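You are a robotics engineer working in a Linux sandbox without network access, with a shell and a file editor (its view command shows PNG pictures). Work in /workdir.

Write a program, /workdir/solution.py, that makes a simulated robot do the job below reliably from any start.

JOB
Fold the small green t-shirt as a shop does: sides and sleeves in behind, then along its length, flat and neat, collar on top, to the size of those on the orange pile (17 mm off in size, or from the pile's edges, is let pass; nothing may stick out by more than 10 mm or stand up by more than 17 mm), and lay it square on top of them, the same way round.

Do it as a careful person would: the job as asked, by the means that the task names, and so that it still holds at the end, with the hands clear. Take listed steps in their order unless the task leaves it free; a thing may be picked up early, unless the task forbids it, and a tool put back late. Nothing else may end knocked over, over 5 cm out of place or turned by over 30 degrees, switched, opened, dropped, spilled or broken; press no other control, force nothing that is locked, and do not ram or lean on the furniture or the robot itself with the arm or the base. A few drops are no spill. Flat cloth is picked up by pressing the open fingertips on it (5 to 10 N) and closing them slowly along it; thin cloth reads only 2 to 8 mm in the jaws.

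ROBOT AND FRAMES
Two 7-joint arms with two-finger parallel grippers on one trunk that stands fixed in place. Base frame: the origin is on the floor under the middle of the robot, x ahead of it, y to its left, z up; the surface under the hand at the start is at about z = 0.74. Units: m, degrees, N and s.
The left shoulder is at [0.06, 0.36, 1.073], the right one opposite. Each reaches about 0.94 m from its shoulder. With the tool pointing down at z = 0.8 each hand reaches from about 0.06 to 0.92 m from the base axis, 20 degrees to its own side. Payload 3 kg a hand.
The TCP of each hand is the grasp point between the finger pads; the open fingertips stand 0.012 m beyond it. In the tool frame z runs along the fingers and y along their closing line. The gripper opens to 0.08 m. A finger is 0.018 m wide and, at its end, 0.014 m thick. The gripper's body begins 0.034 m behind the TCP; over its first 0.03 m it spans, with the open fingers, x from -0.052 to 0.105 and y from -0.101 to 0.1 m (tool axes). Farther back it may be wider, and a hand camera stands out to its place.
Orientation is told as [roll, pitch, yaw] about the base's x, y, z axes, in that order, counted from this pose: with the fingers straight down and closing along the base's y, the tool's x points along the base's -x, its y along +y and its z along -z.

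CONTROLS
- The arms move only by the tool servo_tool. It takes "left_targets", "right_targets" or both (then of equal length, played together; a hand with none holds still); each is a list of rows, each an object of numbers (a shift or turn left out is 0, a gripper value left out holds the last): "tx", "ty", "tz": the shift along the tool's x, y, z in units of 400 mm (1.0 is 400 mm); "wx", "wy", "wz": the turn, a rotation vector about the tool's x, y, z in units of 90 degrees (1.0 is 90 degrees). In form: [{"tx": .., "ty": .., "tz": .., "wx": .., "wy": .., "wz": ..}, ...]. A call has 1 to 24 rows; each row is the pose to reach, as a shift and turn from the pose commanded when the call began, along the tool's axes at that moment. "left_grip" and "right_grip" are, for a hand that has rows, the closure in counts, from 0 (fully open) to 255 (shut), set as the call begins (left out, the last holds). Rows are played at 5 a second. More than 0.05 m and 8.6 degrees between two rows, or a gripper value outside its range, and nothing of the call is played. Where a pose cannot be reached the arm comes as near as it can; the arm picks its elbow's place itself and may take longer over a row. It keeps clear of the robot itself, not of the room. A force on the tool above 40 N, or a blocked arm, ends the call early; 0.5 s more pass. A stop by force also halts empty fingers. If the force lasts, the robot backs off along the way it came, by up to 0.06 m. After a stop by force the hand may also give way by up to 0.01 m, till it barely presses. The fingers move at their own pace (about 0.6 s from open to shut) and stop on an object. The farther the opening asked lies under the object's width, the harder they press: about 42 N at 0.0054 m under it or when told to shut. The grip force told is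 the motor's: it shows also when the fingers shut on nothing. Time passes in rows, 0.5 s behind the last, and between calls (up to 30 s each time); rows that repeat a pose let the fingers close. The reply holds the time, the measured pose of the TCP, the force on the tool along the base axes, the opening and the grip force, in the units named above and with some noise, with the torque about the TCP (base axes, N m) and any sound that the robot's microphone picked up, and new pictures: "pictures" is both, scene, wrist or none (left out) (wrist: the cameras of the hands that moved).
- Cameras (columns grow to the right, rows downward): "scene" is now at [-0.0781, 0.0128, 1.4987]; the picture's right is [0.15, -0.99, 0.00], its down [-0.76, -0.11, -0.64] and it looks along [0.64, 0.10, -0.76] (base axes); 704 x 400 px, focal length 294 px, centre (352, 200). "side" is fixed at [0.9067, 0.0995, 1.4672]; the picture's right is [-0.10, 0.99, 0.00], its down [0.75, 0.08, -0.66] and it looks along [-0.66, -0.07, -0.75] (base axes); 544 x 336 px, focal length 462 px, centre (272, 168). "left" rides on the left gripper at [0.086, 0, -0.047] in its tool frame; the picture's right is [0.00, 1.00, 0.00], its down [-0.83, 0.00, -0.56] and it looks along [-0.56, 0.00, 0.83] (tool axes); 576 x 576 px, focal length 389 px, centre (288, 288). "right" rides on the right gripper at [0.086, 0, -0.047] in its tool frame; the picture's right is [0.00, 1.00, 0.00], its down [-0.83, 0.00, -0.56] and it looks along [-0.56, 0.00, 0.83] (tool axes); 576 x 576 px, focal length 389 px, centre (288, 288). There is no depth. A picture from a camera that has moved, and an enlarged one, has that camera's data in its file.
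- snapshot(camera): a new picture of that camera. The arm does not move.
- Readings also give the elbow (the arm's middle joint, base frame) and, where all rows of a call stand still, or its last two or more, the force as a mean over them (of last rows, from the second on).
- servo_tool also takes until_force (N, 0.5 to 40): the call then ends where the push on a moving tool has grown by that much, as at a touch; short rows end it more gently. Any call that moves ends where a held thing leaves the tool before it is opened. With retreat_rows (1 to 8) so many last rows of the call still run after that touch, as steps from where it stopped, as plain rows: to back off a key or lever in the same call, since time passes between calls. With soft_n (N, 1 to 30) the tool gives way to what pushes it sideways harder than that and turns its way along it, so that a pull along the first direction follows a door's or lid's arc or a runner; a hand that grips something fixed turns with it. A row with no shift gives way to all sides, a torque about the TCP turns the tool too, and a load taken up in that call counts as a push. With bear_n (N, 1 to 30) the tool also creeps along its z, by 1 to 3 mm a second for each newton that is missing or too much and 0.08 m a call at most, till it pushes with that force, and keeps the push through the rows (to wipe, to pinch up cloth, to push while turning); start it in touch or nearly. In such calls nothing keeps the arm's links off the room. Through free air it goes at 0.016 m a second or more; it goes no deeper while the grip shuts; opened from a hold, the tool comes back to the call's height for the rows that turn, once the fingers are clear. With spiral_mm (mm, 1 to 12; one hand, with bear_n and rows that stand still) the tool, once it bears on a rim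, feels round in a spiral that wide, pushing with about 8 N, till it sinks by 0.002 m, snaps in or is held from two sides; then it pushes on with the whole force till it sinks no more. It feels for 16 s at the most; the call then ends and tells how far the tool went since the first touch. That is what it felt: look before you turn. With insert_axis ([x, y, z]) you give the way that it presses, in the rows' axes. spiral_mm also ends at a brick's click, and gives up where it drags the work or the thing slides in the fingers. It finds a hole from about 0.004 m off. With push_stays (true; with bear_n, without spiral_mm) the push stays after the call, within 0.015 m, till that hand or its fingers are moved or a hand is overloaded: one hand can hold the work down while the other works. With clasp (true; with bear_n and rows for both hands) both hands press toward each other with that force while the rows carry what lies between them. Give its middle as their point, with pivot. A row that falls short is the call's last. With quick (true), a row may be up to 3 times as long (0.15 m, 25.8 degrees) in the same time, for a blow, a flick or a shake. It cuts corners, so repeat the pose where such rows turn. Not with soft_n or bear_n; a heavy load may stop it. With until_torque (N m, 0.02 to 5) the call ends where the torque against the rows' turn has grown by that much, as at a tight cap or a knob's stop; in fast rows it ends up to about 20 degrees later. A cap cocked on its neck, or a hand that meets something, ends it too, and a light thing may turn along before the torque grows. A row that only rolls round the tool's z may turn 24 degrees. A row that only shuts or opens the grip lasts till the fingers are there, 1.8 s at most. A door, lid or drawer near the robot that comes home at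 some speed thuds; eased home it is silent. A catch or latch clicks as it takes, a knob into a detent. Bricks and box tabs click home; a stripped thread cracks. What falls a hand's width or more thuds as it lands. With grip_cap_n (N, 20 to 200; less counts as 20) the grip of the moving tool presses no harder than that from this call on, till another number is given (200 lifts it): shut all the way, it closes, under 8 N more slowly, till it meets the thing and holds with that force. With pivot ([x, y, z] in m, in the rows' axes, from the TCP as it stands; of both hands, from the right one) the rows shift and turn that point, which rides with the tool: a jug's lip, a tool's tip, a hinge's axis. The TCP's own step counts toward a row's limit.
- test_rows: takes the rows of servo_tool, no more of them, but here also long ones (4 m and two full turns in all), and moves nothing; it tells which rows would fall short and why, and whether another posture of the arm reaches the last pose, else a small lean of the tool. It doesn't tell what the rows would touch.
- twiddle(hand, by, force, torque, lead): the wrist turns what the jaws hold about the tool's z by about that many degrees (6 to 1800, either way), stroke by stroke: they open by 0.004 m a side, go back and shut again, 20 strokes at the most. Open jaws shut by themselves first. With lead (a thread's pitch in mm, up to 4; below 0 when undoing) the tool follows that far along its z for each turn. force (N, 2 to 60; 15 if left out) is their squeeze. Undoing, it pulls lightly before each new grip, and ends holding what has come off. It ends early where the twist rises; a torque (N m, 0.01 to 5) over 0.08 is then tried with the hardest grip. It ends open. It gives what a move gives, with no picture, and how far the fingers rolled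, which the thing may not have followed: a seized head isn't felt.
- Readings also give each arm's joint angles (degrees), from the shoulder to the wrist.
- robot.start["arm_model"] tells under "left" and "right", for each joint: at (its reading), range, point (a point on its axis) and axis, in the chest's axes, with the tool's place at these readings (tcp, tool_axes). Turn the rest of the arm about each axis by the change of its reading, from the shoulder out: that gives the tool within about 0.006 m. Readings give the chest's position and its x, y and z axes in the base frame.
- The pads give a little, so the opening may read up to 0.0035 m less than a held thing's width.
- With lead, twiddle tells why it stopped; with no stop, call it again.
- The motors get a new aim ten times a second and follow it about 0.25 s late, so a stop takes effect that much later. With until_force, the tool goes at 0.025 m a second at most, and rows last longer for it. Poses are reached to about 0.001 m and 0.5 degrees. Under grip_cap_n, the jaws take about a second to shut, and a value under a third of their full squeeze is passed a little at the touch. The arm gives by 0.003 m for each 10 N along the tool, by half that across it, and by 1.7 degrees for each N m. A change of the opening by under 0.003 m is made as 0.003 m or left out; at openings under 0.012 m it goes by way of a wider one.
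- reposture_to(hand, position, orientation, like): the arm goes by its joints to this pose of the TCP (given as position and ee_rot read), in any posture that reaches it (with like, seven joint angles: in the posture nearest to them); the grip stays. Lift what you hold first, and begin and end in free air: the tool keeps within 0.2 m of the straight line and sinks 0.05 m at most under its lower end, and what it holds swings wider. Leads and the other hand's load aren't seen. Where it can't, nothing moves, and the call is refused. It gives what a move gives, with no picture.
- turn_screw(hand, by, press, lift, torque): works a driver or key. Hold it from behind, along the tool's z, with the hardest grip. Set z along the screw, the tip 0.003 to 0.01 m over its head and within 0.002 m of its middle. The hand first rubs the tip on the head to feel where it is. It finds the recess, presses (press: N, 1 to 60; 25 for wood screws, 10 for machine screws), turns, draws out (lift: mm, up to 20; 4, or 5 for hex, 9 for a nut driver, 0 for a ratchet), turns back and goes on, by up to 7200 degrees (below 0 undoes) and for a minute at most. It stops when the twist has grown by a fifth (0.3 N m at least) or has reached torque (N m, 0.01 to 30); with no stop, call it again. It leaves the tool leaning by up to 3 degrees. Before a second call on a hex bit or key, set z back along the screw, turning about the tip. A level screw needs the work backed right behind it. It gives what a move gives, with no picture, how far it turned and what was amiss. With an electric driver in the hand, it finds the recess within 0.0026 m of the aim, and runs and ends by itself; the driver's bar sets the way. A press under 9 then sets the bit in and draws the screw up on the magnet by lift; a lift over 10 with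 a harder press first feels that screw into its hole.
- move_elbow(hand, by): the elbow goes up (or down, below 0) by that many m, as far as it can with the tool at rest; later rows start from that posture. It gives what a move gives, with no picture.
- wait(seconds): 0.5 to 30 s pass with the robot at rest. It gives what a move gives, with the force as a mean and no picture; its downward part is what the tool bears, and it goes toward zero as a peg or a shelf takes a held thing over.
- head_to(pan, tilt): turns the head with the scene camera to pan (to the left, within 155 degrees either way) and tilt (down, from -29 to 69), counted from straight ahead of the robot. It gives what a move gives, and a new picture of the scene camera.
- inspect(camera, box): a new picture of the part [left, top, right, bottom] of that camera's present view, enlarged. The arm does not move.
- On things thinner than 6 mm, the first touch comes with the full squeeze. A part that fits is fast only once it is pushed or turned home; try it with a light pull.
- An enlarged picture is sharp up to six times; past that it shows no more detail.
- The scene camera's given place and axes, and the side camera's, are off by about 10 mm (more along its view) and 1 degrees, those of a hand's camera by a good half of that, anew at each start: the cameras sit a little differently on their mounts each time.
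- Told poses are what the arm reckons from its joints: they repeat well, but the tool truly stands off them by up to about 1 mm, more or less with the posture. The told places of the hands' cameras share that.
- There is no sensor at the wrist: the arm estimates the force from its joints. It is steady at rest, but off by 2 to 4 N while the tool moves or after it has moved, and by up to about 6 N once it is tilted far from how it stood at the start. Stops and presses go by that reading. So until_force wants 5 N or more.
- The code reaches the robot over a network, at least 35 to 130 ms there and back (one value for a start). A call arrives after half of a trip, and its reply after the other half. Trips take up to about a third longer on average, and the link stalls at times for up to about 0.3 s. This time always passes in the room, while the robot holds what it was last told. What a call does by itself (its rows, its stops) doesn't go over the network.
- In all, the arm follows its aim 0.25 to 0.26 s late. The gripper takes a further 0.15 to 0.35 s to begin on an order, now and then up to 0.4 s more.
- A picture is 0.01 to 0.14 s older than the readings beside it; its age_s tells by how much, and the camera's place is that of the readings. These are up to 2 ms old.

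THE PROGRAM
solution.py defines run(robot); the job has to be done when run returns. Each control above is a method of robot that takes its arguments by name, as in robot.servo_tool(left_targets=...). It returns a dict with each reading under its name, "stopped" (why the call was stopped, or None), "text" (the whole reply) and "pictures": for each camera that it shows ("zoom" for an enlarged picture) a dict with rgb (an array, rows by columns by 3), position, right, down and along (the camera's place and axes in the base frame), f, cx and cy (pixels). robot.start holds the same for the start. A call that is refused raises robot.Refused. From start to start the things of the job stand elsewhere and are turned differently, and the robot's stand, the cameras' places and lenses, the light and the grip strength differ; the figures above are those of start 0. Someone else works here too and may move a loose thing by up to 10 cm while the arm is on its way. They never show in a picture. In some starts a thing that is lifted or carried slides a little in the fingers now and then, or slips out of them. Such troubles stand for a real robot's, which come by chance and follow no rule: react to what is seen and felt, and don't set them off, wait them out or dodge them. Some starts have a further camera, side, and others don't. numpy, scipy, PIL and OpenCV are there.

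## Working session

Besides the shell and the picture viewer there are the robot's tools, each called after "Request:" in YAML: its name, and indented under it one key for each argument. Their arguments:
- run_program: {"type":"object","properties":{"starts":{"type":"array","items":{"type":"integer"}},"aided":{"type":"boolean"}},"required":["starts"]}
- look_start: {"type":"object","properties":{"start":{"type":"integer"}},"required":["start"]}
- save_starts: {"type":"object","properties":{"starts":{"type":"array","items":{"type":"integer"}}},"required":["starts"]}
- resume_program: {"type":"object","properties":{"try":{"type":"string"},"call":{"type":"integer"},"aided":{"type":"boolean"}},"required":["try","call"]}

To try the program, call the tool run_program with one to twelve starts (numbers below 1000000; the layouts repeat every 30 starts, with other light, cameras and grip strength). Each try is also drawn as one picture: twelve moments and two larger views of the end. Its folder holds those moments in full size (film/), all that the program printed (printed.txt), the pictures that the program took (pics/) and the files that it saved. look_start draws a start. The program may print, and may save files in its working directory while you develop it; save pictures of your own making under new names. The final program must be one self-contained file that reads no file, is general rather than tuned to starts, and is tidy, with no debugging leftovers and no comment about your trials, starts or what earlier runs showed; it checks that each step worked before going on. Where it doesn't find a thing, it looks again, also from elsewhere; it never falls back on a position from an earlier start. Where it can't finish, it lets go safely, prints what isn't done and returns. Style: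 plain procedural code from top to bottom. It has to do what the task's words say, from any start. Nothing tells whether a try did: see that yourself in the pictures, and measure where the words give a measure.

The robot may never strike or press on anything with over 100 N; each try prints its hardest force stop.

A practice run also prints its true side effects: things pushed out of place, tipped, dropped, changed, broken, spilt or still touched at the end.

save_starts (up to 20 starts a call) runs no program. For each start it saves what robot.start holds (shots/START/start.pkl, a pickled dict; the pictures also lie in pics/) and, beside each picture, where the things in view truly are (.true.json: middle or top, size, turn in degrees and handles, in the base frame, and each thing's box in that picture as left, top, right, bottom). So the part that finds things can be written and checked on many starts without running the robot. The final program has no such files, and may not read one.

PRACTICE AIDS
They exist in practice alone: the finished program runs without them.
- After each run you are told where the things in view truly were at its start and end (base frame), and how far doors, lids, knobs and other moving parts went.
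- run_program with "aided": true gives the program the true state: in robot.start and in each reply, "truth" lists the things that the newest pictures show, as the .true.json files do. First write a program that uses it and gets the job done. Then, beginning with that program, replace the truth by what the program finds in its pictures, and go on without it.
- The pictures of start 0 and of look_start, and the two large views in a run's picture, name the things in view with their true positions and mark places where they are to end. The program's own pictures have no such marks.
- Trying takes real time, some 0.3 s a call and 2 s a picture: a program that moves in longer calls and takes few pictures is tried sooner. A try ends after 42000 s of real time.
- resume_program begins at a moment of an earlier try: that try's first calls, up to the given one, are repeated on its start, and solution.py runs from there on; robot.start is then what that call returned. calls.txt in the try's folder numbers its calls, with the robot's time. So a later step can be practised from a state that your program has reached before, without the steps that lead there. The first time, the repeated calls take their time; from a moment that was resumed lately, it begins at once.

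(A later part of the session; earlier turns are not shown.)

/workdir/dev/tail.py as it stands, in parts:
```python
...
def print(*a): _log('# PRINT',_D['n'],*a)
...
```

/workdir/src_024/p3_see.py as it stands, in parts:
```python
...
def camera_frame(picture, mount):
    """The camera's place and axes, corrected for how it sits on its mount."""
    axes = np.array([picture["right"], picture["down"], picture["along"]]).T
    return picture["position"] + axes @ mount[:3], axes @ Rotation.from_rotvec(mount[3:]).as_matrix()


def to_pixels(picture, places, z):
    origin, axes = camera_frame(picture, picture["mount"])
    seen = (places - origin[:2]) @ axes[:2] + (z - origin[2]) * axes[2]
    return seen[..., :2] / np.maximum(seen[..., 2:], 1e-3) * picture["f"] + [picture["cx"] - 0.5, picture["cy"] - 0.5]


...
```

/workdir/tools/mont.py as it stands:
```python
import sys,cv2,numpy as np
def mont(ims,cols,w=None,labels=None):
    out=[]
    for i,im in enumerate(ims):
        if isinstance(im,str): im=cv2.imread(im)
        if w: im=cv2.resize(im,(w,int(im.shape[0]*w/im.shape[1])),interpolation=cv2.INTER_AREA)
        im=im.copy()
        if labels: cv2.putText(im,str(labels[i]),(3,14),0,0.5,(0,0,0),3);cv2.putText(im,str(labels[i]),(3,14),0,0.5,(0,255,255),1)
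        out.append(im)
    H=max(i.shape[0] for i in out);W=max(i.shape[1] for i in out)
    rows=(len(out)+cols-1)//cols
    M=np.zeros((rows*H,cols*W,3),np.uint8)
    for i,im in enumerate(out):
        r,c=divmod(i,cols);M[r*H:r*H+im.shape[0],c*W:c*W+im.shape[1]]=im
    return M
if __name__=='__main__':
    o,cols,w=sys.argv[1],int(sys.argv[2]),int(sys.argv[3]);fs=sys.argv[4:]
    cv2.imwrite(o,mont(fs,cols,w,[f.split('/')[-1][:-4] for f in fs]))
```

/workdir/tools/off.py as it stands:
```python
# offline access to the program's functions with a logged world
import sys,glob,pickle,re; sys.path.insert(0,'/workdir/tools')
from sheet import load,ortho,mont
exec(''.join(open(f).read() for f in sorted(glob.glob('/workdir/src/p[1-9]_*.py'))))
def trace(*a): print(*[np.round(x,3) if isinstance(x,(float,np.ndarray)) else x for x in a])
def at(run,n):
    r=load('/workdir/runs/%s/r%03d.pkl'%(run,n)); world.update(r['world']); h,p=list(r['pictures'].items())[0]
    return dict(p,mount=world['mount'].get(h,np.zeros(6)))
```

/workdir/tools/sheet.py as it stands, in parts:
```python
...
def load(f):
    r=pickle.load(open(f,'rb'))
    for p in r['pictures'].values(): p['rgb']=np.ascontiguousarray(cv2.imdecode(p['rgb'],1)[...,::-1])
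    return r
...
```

View /workdir/runs/024_start134/film.png

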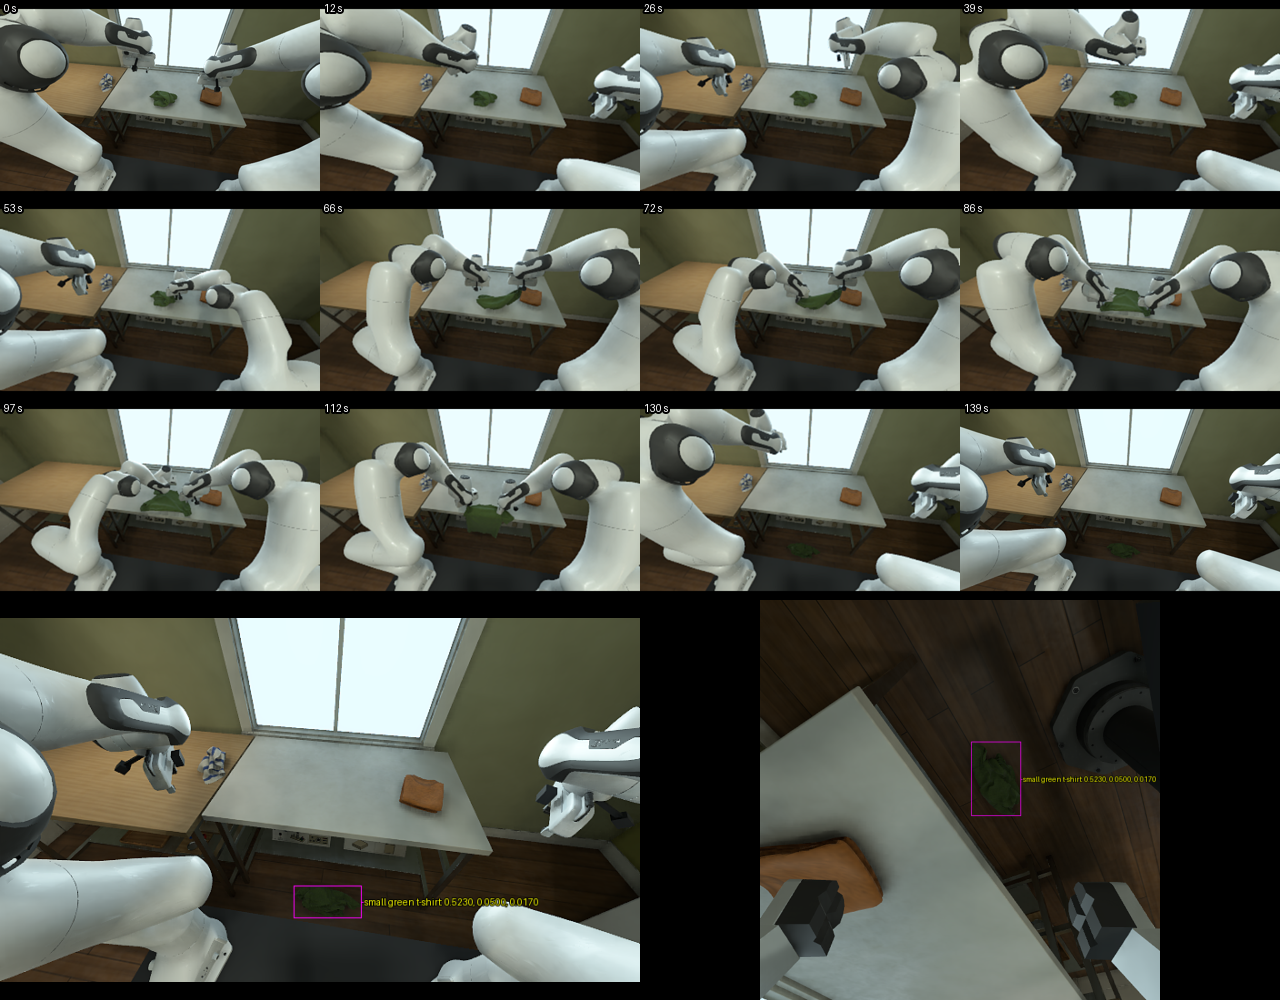

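View /workdir/view/l24.png

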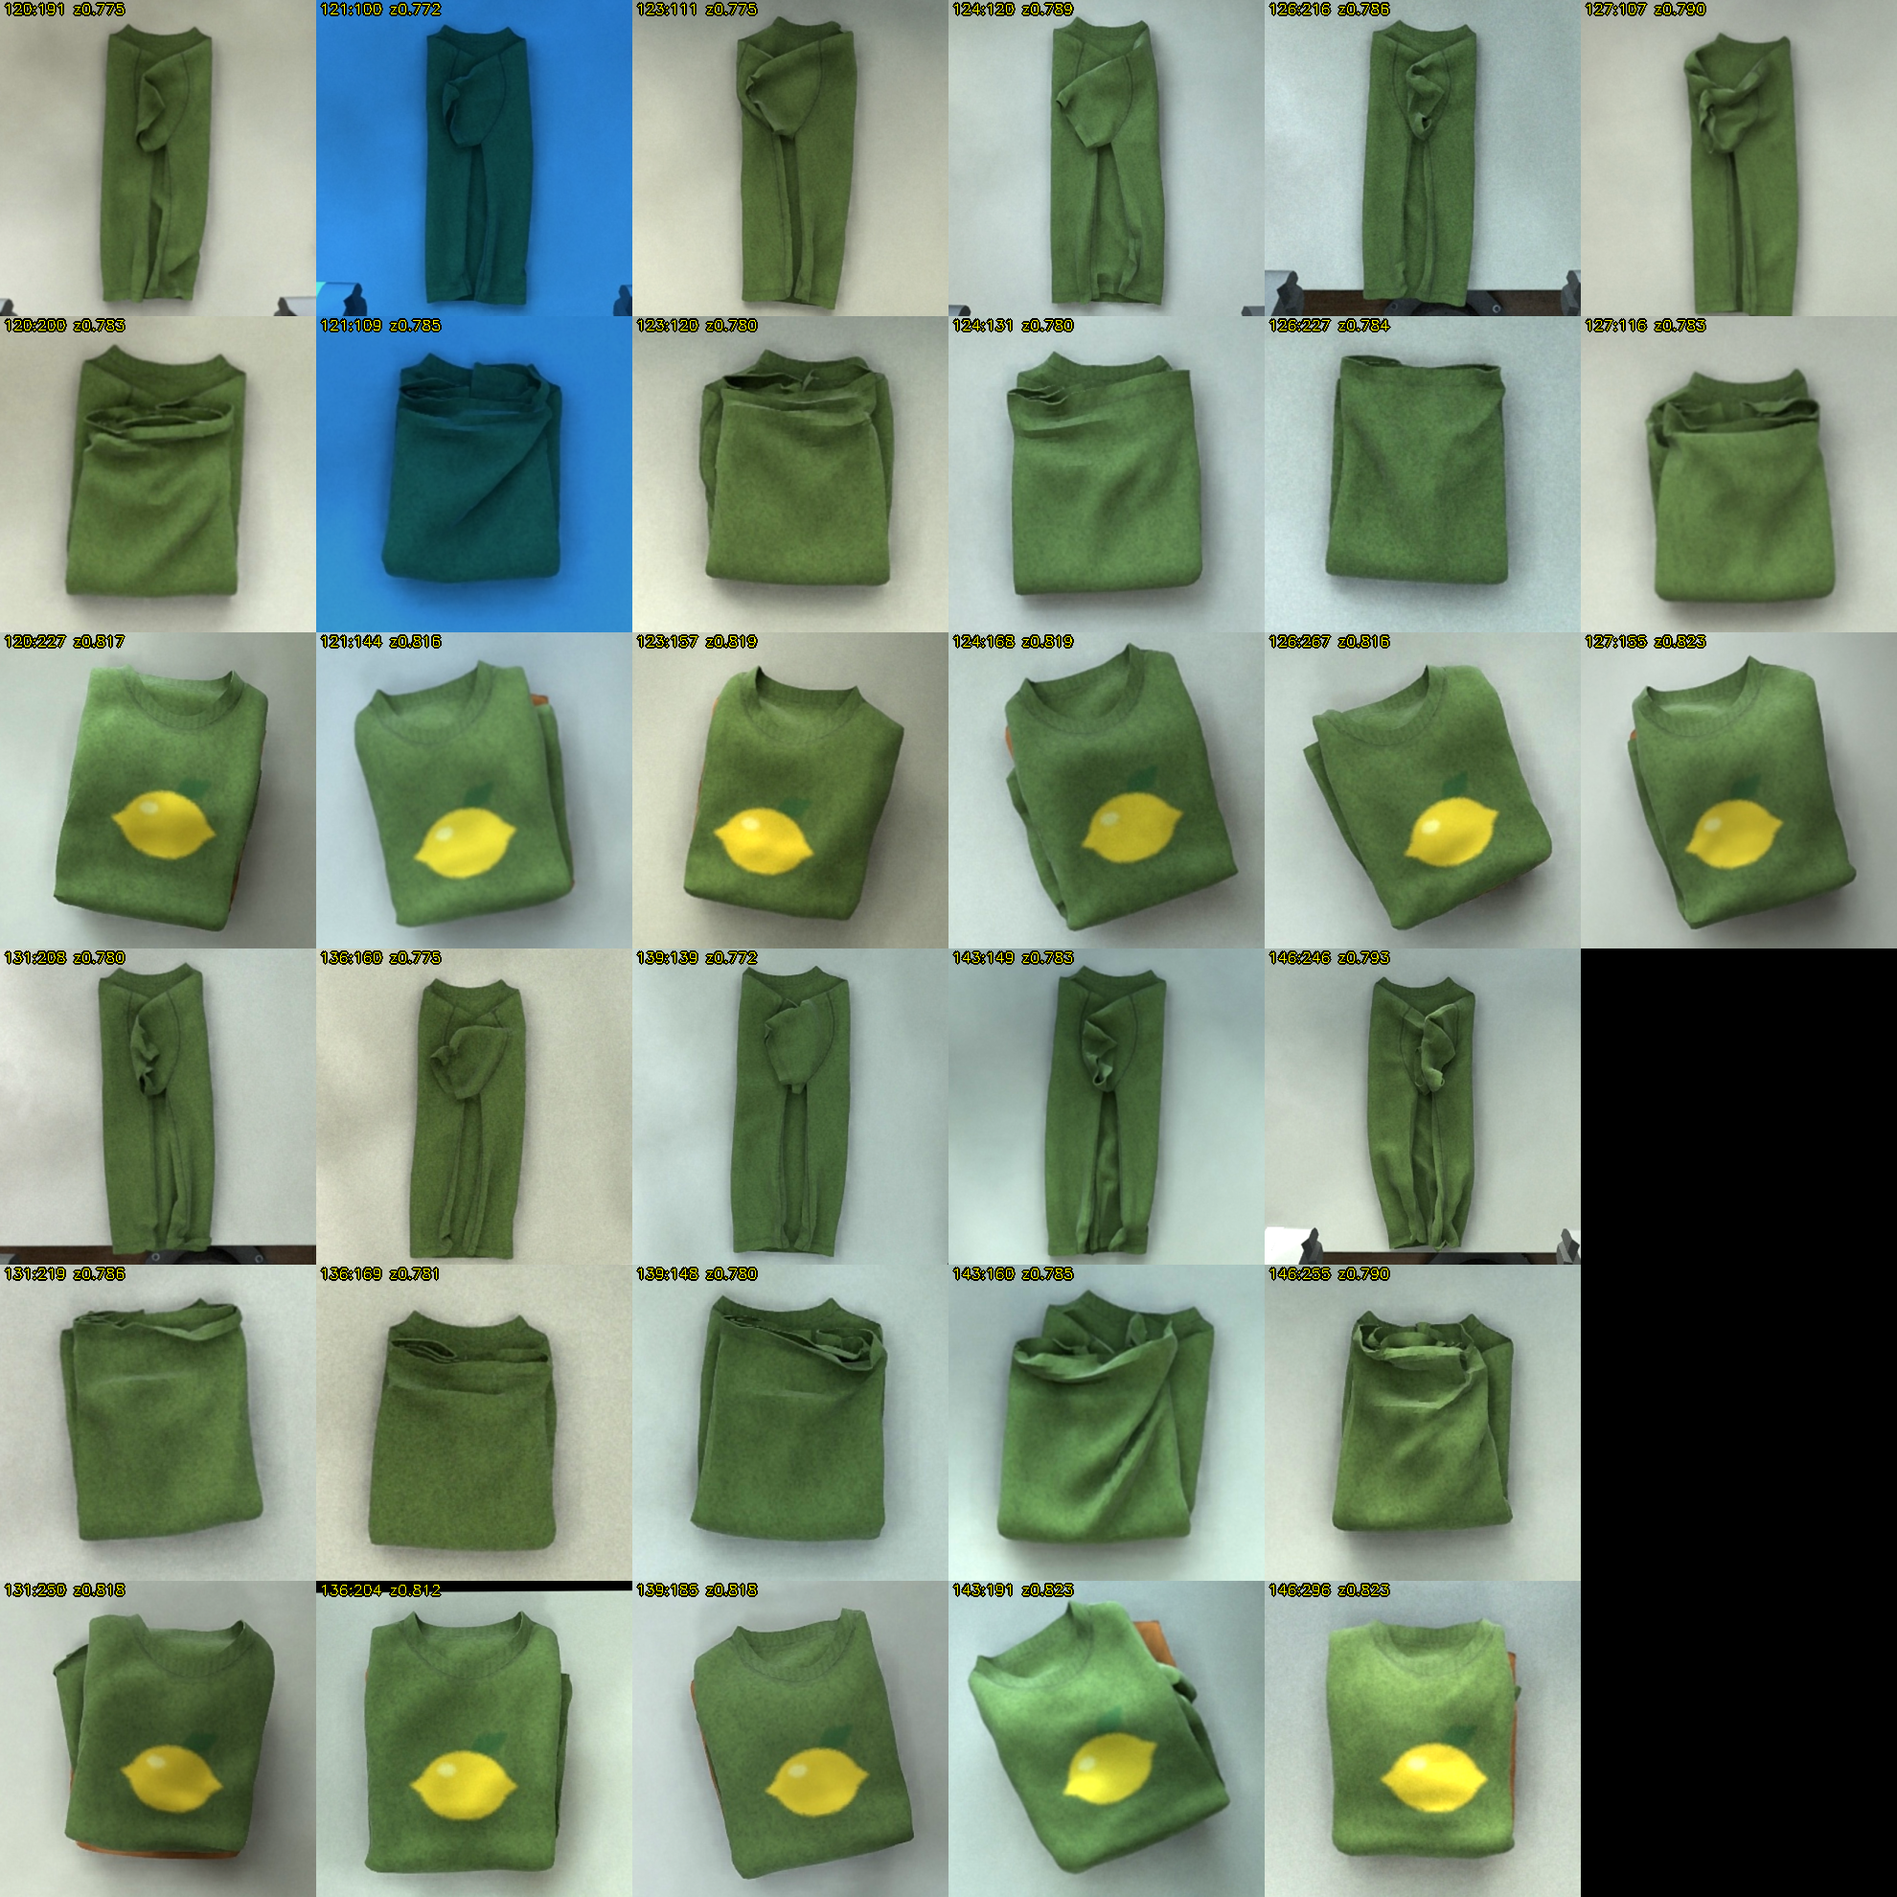

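```bash
cd /workdir && cat tools/sheet.py; cat > tools/stereo.py <<'EOF'
# stereo.py out pat : height maps from the two extra views
import sys; sys.path.insert(0,'/workdir/tools')
exec(open('/workdir/tools/off.py').read())
from scipy.ndimage import uniform_filter, median_filter
def heights(pics,mid,floor,half=0.14,cell=0.001):
    n=int(2*half/cell); g=np.stack(np.meshgrid(mid[0]+half-np.arange(n)*cell,mid[1]+half-np.arange(n)*cell,indexing='ij'),-1)
    zs=floor+np.arange(-0.006,0.06,0.001); cost=[]
    gr=[]
    for p in pics:
        a=np.log(p['rgb'].astype(np.float32).sum(2)+20); gr.append(cv2.GaussianBlur(a,(0,0),0.8)-cv2.GaussianBlur(a,(0,0),6))
    for z in zs:
        v=[cv2.remap(a,to_pixels(p,g,z).astype(np.float32),None,cv2.INTER_LINEAR) for a,p in zip(gr,pics)]
        b=lambda x:cv2.GaussianBlur(x,(0,0),5)
        cost.append(b(v[0]*v[1])/np.sqrt(b(v[0]**2)*b(v[1]**2)+1e-12))
    cost=np.array(cost); H=zs[cost.argmax(0)]; H=median_filter(H,7)
    px=np.zeros(g.shape,np.float32); origin,axes=camera_frame(pics[0],pics[0]['mount'])
    seen=np.concatenate([g-origin[:2],(H-origin[2])[...,None]],-1)@axes
    px=(seen[...,:2]/seen[...,2:]*pics[0]['f']+[pics[0]['cx']-.5,pics[0]['cy']-.5]).astype(np.float32)
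    return H-floor,cost.max(0),cv2.remap(pics[0]['rgb'],px,None,cv2.INTER_LINEAR)
if __name__=='__main__':
  al=[]
  for d in sorted(glob.glob('/workdir/runs/'+sys.argv[2])):
    run=d.split('/')[-1]; ns=[int(f[-7:-4]) for f in sorted(glob.glob(d+'/r[0-9]*.pkl')) if 'stereo_view' in pickle.load(open(f,'rb'))['who']]
    for k in eval(sys.argv[3]):
        if len(ns)<2*k+2: continue
        pics=[at(run,n) for n in ns[2*k:2*k+2]]; t=[t for t in load(d+'/r%03d.pkl'%ns[2*k])['truth'] if 'green' in t['name']][0]
        floor=0.74+0.042*(k>0); H,c,im=heights(pics,t['centre'][:2],floor)
        m=(im[...,1]>1.05*im[...,0])&(im[...,1]>1.15*im[...,2])|((im[...,0]>1.5*im[...,2])&(im[...,1]>0.75*im[...,0]))
        m=cv2.erode(m.astype(np.uint8),np.ones((7,7)))>0
        hm=cv2.applyColorMap(np.clip(H/0.05*255,0,255).astype(np.uint8),cv2.COLORMAP_TURBO); hm[c<0.3]//=3
        print(run,k,'truth top %.0f'%(1000*(t['top_z']-floor)),'pct',np.round(1000*np.percentile(H[m&(c>0.3)],[10,50,90,99])) if (m&(c>.3)).any() else '', 'conf %.2f'%np.median(c[m]) if m.any() else '')
        al+=[(im[...,::-1].copy(),run[-3:]),(hm,'%.0f'%(1000*(t['top_z']-floor)))]
  cv2.imwrite(sys.argv[1],mont([a for a,b in al],6,300,[b for a,b in al]))
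EOF
python tools/stereo.py view/st.png '024_*' '[1]'
```

```text
# sheet.py out run cols width [cams] [from] [to]: top views (ortho) for snapshots, scene crops otherwise
import sys,glob,pickle,cv2,numpy as np,re
sys.path.insert(0,'/workdir/tools')
from mont import mont
def load(f):
    r=pickle.load(open(f,'rb'))
    for p in r['pictures'].values(): p['rgb']=np.ascontiguousarray(cv2.imdecode(p['rgb'],1)[...,::-1])
    return r
def ortho(p,mid=(0.6,0.12),half=0.36,n=480,z=0.744):
    g=np.linspace(half,-half,n); X=np.stack([*np.meshgrid(mid[0]+g,mid[1]+g,indexing='ij'),np.full((n,n),z)],-1)
    q=(X-np.array(p['position']))@np.array([p['right'],p['down'],p['along']]).T
    uv=(q[...,:2]/np.maximum(q[...,2:],1e-3)*p['f']+[p['cx']-.5,p['cy']-.5]).astype(np.float32)
    return cv2.remap(p['rgb'],uv[...,0],uv[...,1],cv2.INTER_LINEAR)
if __name__=='__main__':
    out,pat,cols,w,kinds=sys.argv[1],sys.argv[2],int(sys.argv[3]),int(sys.argv[4]),sys.argv[5]
    sl=eval('slice(%s)'%sys.argv[6]) if len(sys.argv)>6 else slice(None)
    ims=[];lab=[]
    for d in sorted(sum([glob.glob('/workdir/runs/'+q) for q in pat.split(',')],[]),key=lambda s:int(re.findall(r'start(\d+)',s)[0])):
        row=[]
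        for f in sorted(glob.glob(d+'/r[0-9]*.pkl')):
            r=load(f)
            for c,p in r['pictures'].items():
                snap='left_position' not in r
                if c in('left','right') and snap and 't' in kinds: im=ortho(p)
                elif c=='scene' and 's' in kinds: im=cv2.resize(p['rgb'][:,152:552],(480,480))
                elif c in('left','right') and not snap and 'w' in kinds: im=p['rgb']
                elif c in('left','right') and snap and 'r' in kinds: im=p['rgb']
                elif c=='zoom' and 'z' in kinds: im=p['rgb']
                else: continue
                row.append((im[...,::-1],d.split('start')[1]+':'+f[-7:-4]+c[0]))
        row=row[sl]
        while len(row)%cols and len(row)>1: row.append((np.zeros((8,8,3),np.uint8),''))
        ims+=[a for a,b in row];lab+=[b for a,b in row]
    cv2.imwrite(out,mont(ims,cols,w,lab))
024_start120 1 truth top 35 pct [ 6. 20. 29. 31.] conf 0.76
024_start121 1 truth top 34 pct [17. 26. 33. 35.] conf 0.86
024_start123 1 truth top 37 pct [15. 25. 33. 36.] conf 0.71
024_start124 1 truth top 37 pct [16. 28. 37. 40.] conf 0.75
024_start126 1 truth top 34 pct [18. 26. 34. 36.] conf 0.84
024_start127 1 truth top 41 pct [13. 25. 37. 42.] conf 0.87
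024_start131 1 truth top 36 pct [14. 25. 30. 36.] conf 0.78
024_start136 1 truth top 30 pct [19. 24. 28. 49.] conf 0.67
024_start139 1 truth top 36 pct [13. 27. 36. 39.] conf 0.79
024_start143 1 truth top 41 pct [10. 26. 35. 39.] conf 0.81
024_start146 1 truth top 41 pct [11. 29. 38. 42.] conf 0.80
```

View /workdir/view/st.png

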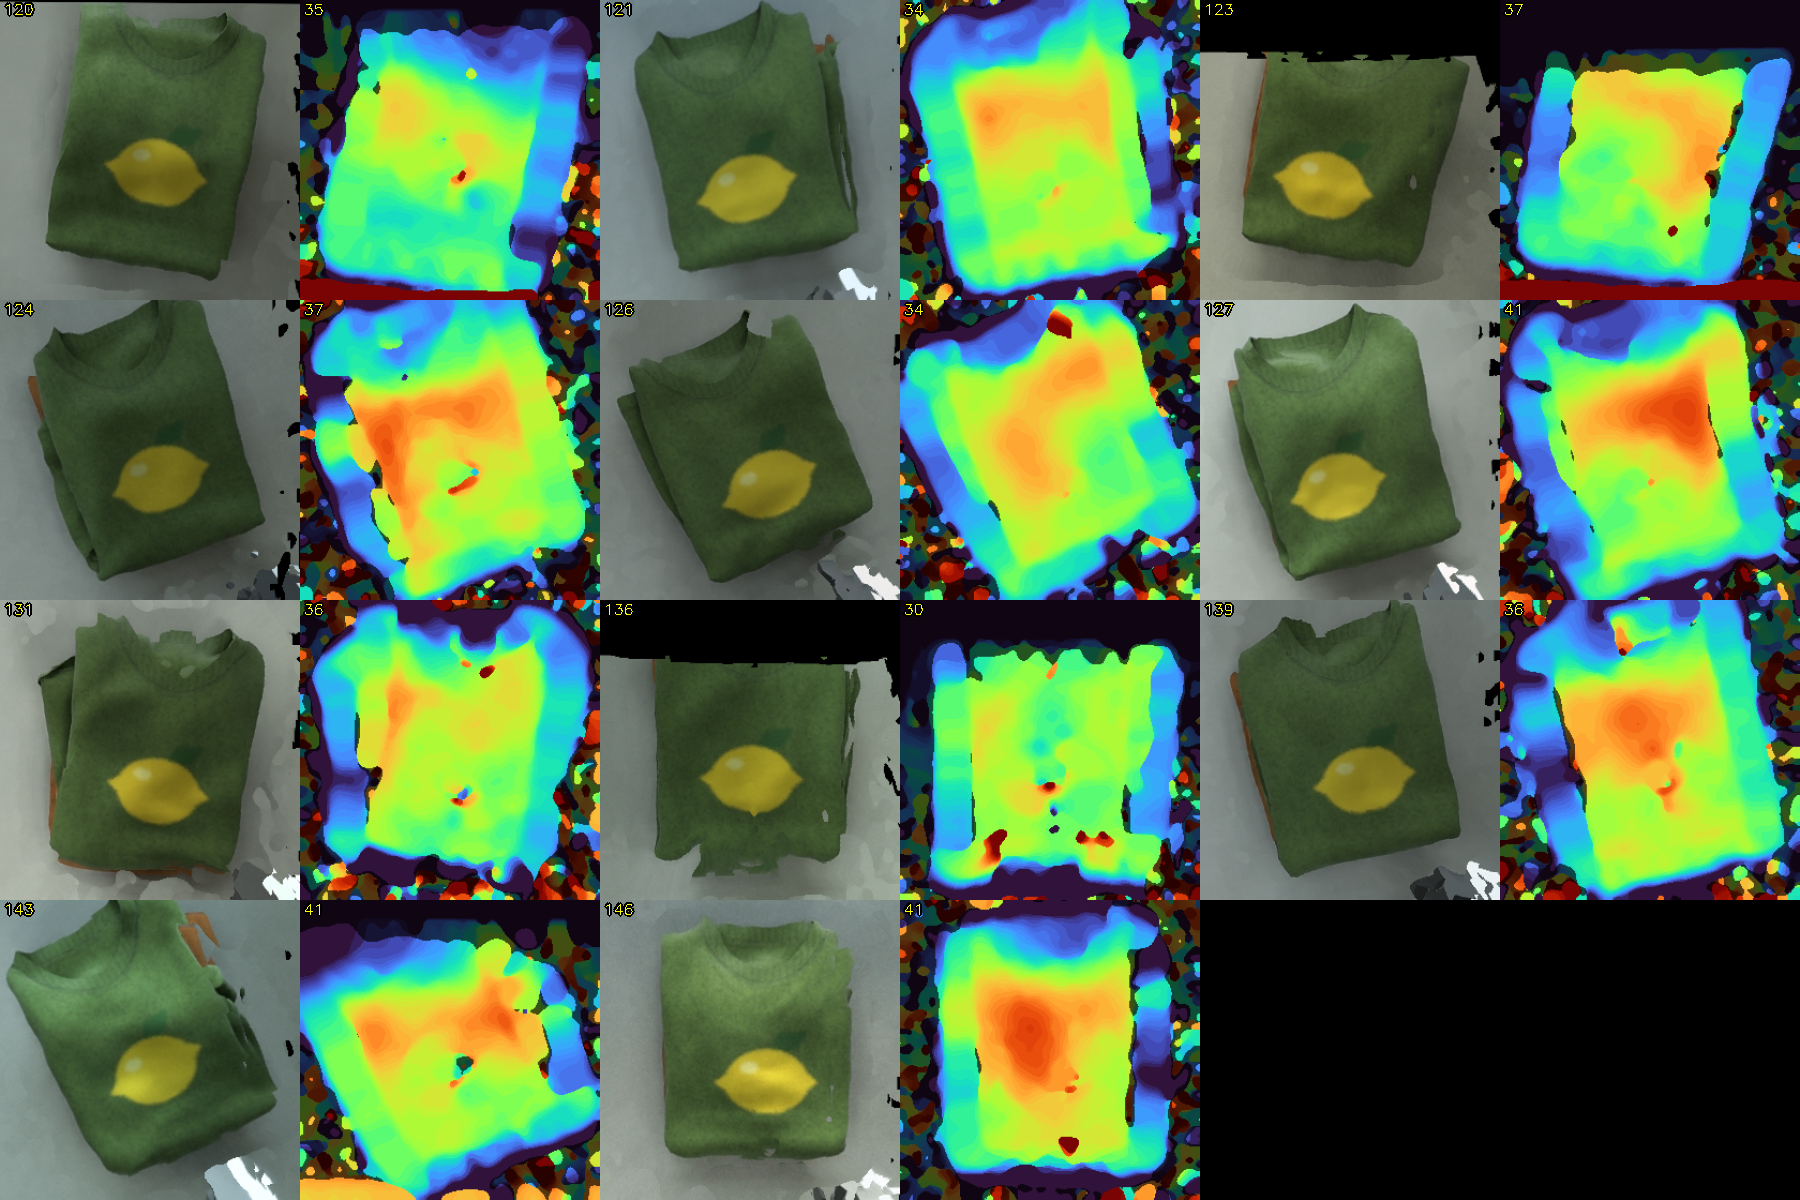

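```bash
cd /workdir && cat tools/flats.py; python tools/flats.py view/f24.png '024_*' 320 6 1,-1; for d in runs/024_*; do echo $d $(grep -E '^# [0-9]+ (look|forced)|PRINT' $d/log.txt | sed -E 's/^# [0-9]+ look (\S+) (\S+) \S+ \S+ (T|F)\S+ \S+ (\S+)/\1:\2\3\4/; s/# PRINT [0-9]+ Spreading the shirt://' | sed -E 's/0\.([0-9]{2,3})[0-9]*/.\1/g'); done
```

```text
# flats.py out pat width cols kind: close top views of the collar half at the looks before the side folds
import sys;sys.path.insert(0,'/workdir/tools')
from sheet import *
out,pat=sys.argv[1],sys.argv[2]; w=int(sys.argv[3]); cols=int(sys.argv[4]); sides=(sys.argv[5] if len(sys.argv)>5 else '1').split(',')
al=[]
for d in sorted(sum([glob.glob('/workdir/runs/'+q) for q in pat.split(',')],[]),key=lambda s:int(re.findall(r'start(\d+)',s)[0])):
    log=open(d+'/log.txt').read()
    for s in sides:
        ev=[int(a) for a in re.findall(r'^# (\d+) fold %s '%s,log,re.M)]
        if not ev: continue
        n=ev[-1]; r=load(d+'/r%03d.pkl'%n); p=list(r['pictures'].values())[0]
        t=[t for t in r.get('truth') or [] if 'green' in t['name']]
        mid=t[0]['centre'][:2] if t else (0.6,0.08)
        im=ortho(p,mid,0.26,700,z=0.745)[...,::-1]; im=np.clip(im*(200/max(np.percentile(im,85),50)),0,255).astype(np.uint8)
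        al.append((im,d.split('start')[1]+':%d'%n+(' z%.3f'%t[0]['top_z'] if t else '')))
cv2.imwrite(out,mont([a for a,b in al],cols,w,[b for a,b in al]))
runs/024_start120 None:.251F[.156,.027] ends:.426F[.155,.158] shoulders:.654T[.226,.229] hem:.961F[.239,.246] # 87 forced turn None:.756T[.146,.193] hem:.973T[.17,.201] side:.982F[.155,.157] hem:.979F[.192,.203] brush:.979F[.244,.205] brush:.938F[.241,.21]
runs/024_start121 None:.249F[.099,.158] ends:.705F[.226,.214] hem:.938F[.240,.240]
runs/024_start123 None:.252F[.156,.026] ends:.529F[.246,.228] shoulders:.744T[.189,.243] hem:.887F[.235,.246]
runs/024_start124 None:.252F[.157,.027] ends:.481F[.193,.158] shoulders:.774T[.241,.201] hem:.904F[.247,.19] brush:.947F[.249,.250]
runs/024_start126 None:.252F[.156,.027] ends:.458F[.194,.159] shoulders:.630F[.202,.228] hem:.827F[.193,.197] hem:.922F[.191,.198] brush:.979F[.248,.198] brush:.976F[.247,.249] # 117 forced turn None:.780T[.154,.174] hem:.968T[.176,.201] side:.805F[.149,.168] hem:.963F[.180,.195] brush:.957F[.215,.198] brush:.932F[.210,.201]
runs/024_start127 None:.253F[.156,.026] ends:.699F[.224,.209] hem:.970F[.229,.196] brush:.968F[.229,.246]
runs/024_start131 None:.248F[.156,.028] ends:.518F[.252,.241] shoulders:.574F[.235,.244] hem:.837F[.247,.244] hem:.889F[.204,.176] brush:.975F[.212,.181] a sleeve lies out of reach. None:.976F[.212,.180] # 113 forced turn None:.698T[.155,.153] hem:.948T[.18,.239] side:.767F[.162,.169] hem:.919F[.178,.193] brush:.906F[.240,.194] a sleeve lies out of reach. None:.912F[.237,.197]
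runs/024_start134 None:.252F[.026,.157] ends:.429F[.250,.215] # PRINT 79 Starting afresh: the green shirt is not to be seen.
runs/024_start136 None:.257F[.156,.027] ends:.507F[.245,.238] shoulders:.759T[.234,.258] hem:.643F[.185,.182] shoulders:.698T[.169,.190] hem:.944F[.208,.19] brush:.975F[.253,.190] brush:.975F[.252,.248]
runs/024_start139 None:.255F[.156,.028] ends:.487F[.175,.157] shoulders:.571F[.195,.234] hem:.839F[.243,.223] hem:.890F[.201,.226] brush:.914F[.211,.220] brush:.902F[.211,.246]
runs/024_start143 None:.250F[.028,.157] ends:.527F[.249,.241] shoulders:.695T[.202,.208] hem:.867F[.198,.230] hem:.948F[.199,.203] brush:.954F[.248,.204] brush:.956F[.244,.216]
runs/024_start146 None:.254F[.157,.027] ends:.383F[.156,.156] hem:.688T[.157,.161] ends:.399T[.16,.217] ends:.257T[-.008,.174] ends:.412F[.191,.123] ends:.370F[.261,.233] shoulders:.696F[.238,.255] hem:.956T[.200,.246] side:.853F[.150,.155] hem:.957F[.203,.188] brush:.925F[.219,.192] a sleeve lies out of reach. None:.923F[.219,.192]
```

View /workdir/view/f24.png

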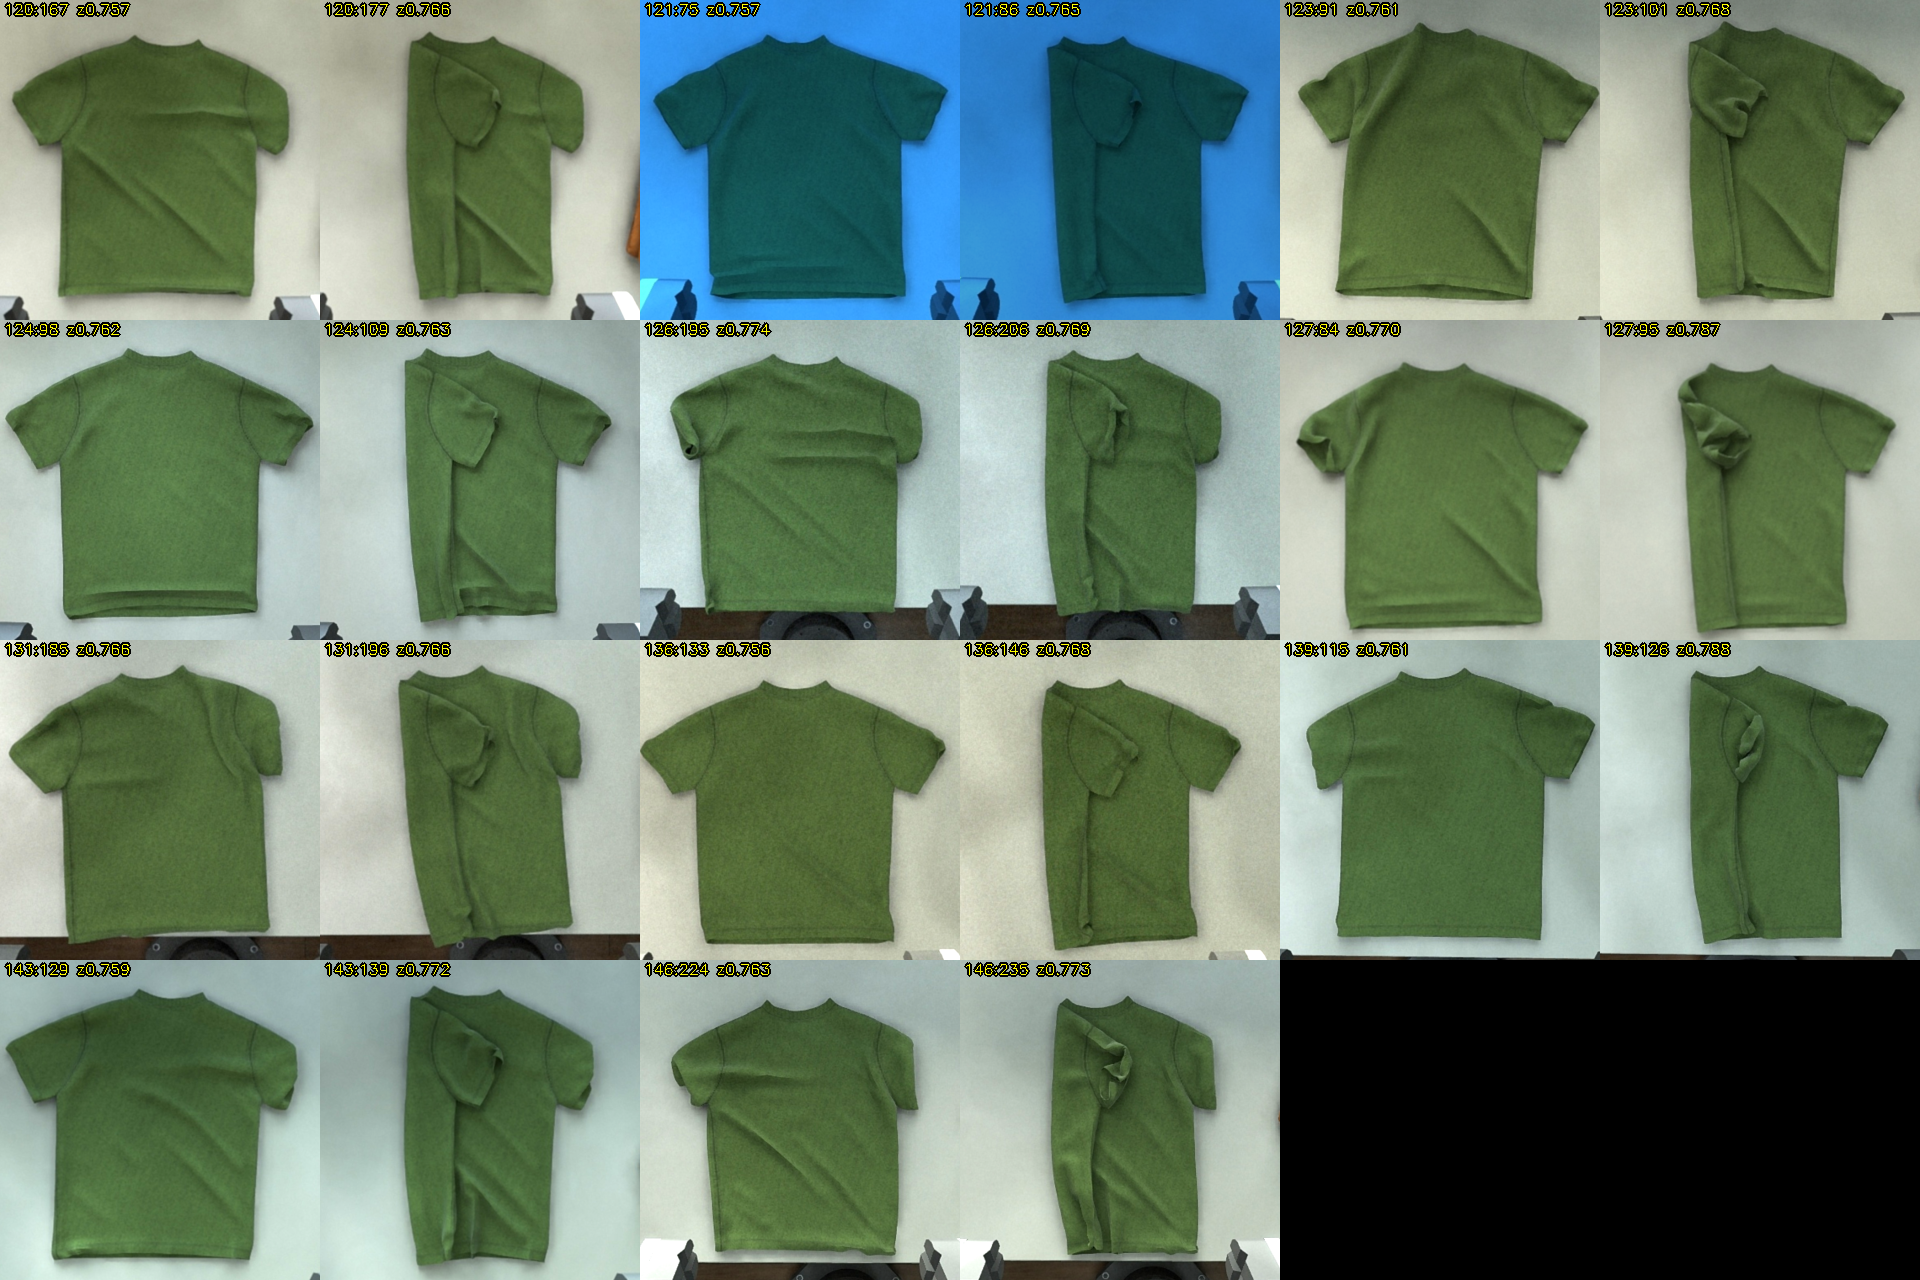

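```bash
cd /workdir && cat tools/lenfold.py; python tools/lenfold.py '023_*'; python tools/lenfold.py '024_*'; diff <(sed -n '/^def fold_length/,/^def read_packet/p' runs/023_start94/solution.py) <(sed -n '/^def fold_length/,/^def read_packet/p' runs/024_start120/solution.py)
```

```text
# lenfold.py pat: what the length fold did, along the strip (mm from the collar tips as seen before)
import sys,glob,re,numpy as np
for d in sorted(sum([glob.glob('/workdir/runs/'+q) for q in sys.argv[1].split(',')],[])):
    L=open(d+'/log.txt').read().split('\n'); g=None; st=None
    pos=lambda l:np.array([eval(x) for x in re.findall(r'[lr]:(\[[^\]]*\])',l)])[:,:2]
    for i,l in enumerate(L):
        if 'T green' in l: g=l
        if re.match(r'# \d+ fold ',l): folds=(globals().get('folds',[])+[round(float(l.split()[-1])*1000)])[-4:]
        if re.match(r'# \d+ strip',l):
            v=np.array(eval(l.split()[-1])); neck=lambda:np.array(eval(g.split('neck ')[1].split()[0]))[:2]; hem=lambda:np.array(eval(g.split()[2]))[:2,:2]
            o=neck()-0.011*v; st=dict(hem0=(hem()-o)@v,x=o[0]); 
        if st and 'stay<pinch' in l: st['pinch']=(pos(l)-o)@v; st['w']=re.findall(r' w(0\.\d+)',l)
        if st and 'carry<carry_pair<fold_length' in l: st['end']=(pos(l)-o)@v
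        if st and re.match(r'# \d+ packet',l) and 'end' in st:
            c=(np.array(eval(l.split()[-1]))-o)@v; col=(neck()-o)@v-0.011
            f=lambda a:np.round(np.array(a)*1000).astype(int)
            print(d[-11:],'lines',folds,'x',f(st['x']),'hem0',f(st['hem0']),'pinch',f(st['pinch']),st['w'],'end',f(st['end']),'| collar',f(col),'hem',f((hem()-o)@v-col),'fold',f(c-col)); st=None
23_start106 lines [85, 74, 91, 77] x 812 hem0 [417 426] pinch [413 419] ['0.003', '0.0032'] end [50 51] | collar 8 hem [-1 -9] fold [201 205]
023_start90 lines [85, 74, 95, 91] x 839 hem0 [422 426] pinch [419 412] ['0.0028', '0.0034'] end [76 76] | collar 19 hem [23 21] fold [219 220]
023_start91 lines [85, 74, 90, 83] x 807 hem0 [412 423] pinch [420 410] ['0.0044', '0.0044'] end [53 53] | collar 14 hem [-5 -8] fold [206 200]
023_start93 lines [84, 73, 89, 80] x 808 hem0 [423 429] pinch [418 416] ['0.0033', '0.0039'] end [54 54] | collar 13 hem [-3 -1] fold [207 205]
023_start94 lines [85, 74, 94, 91] x 836 hem0 [427 421] pinch [420 418] ['0.0037', '0.0025'] end [65 64] | collar 5 hem [42 30] fold [228 233]
24_start120 lines [84, 73, 87, 81] x 815 hem0 [416 424] pinch [412 403] ['0.0027', '0.0046'] end [102 103] | collar 11 hem [51 62] fold [243 233]
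24_start121 lines [85, 74, 90, 68] x 807 hem0 [427 418] pinch [412 418] ['0.0034', '0.0037'] end [91 91] | collar 22 hem [ 7 30] fold [214 214]
24_start123 lines [84, 72, 73, 73] x 832 hem0 [424 422] pinch [418 423] ['0.0031', '0.0035'] end [79 81] | collar 18 hem [33 29] fold [222 224]
24_start124 lines [85, 74, 84, 76] x 841 hem0 [426 430] pinch [420 422] ['0.0036', '0.0044'] end [122 123] | collar 59 hem [37 36] fold [231 226]
24_start126 lines [85, 74, 77, 75] x 833 hem0 [430 409] pinch [412 418] ['0.0048', '0.0037'] end [81 81] | collar 28 hem [2 7] fold [207 213]
24_start127 lines [86, 75, 73, 59] x 813 hem0 [431 425] pinch [416 424] ['0.0034', '0.0034'] end [84 84] | collar 18 hem [35 33] fold [224 226]
24_start131 lines [85, 74, 83, 70] x 843 hem0 [409 422] pinch [414 417] ['0.0064', '0.0064'] end [133 133] | collar 67 hem [10  6] fold [221 204]
24_start136 lines [85, 74, 90, 69] x 815 hem0 [420 418] pinch [419 413] ['0.004', '0.0046'] end [83 84] | collar 16 hem [42 40] fold [228 226]
24_start139 lines [85, 74, 99, 77] x 874 hem0 [421 418] pinch [410 411] ['0.0044', '0.0055'] end [104 104] | collar 31 hem [31 32] fold [223 223]
24_start143 lines [84, 73, 85, 87] x 851 hem0 [420 417] pinch [417 407] ['0.0022', '0.0035'] end [140 141] | collar 68 hem [14 59] fold [234 218]
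24_start146 lines [85, 74, 90, 82] x 854 hem0 [405 412] pinch [409 408] ['0.0036', '0.0036'] end [172 172] | collar 111 hem [10 17] fold [214 211]
8c8
<     grasp = pinch_pair(spots, 0.052, 0.0025, scoop=8)
---
>     grasp = pinch_pair(spots, 0.052, 0.002, scoop=8)
10c10,11
<     pull = max(0.0, frame["collar"][0] - 0.82) * frame["v"]
---
>     farthest = 0.06 + np.sqrt(0.85 ** 2 - (0.29 + frame["collar"][1]) ** 2)
>     pull = max(0.012, frame["collar"][0] - farthest) * frame["v"]
```

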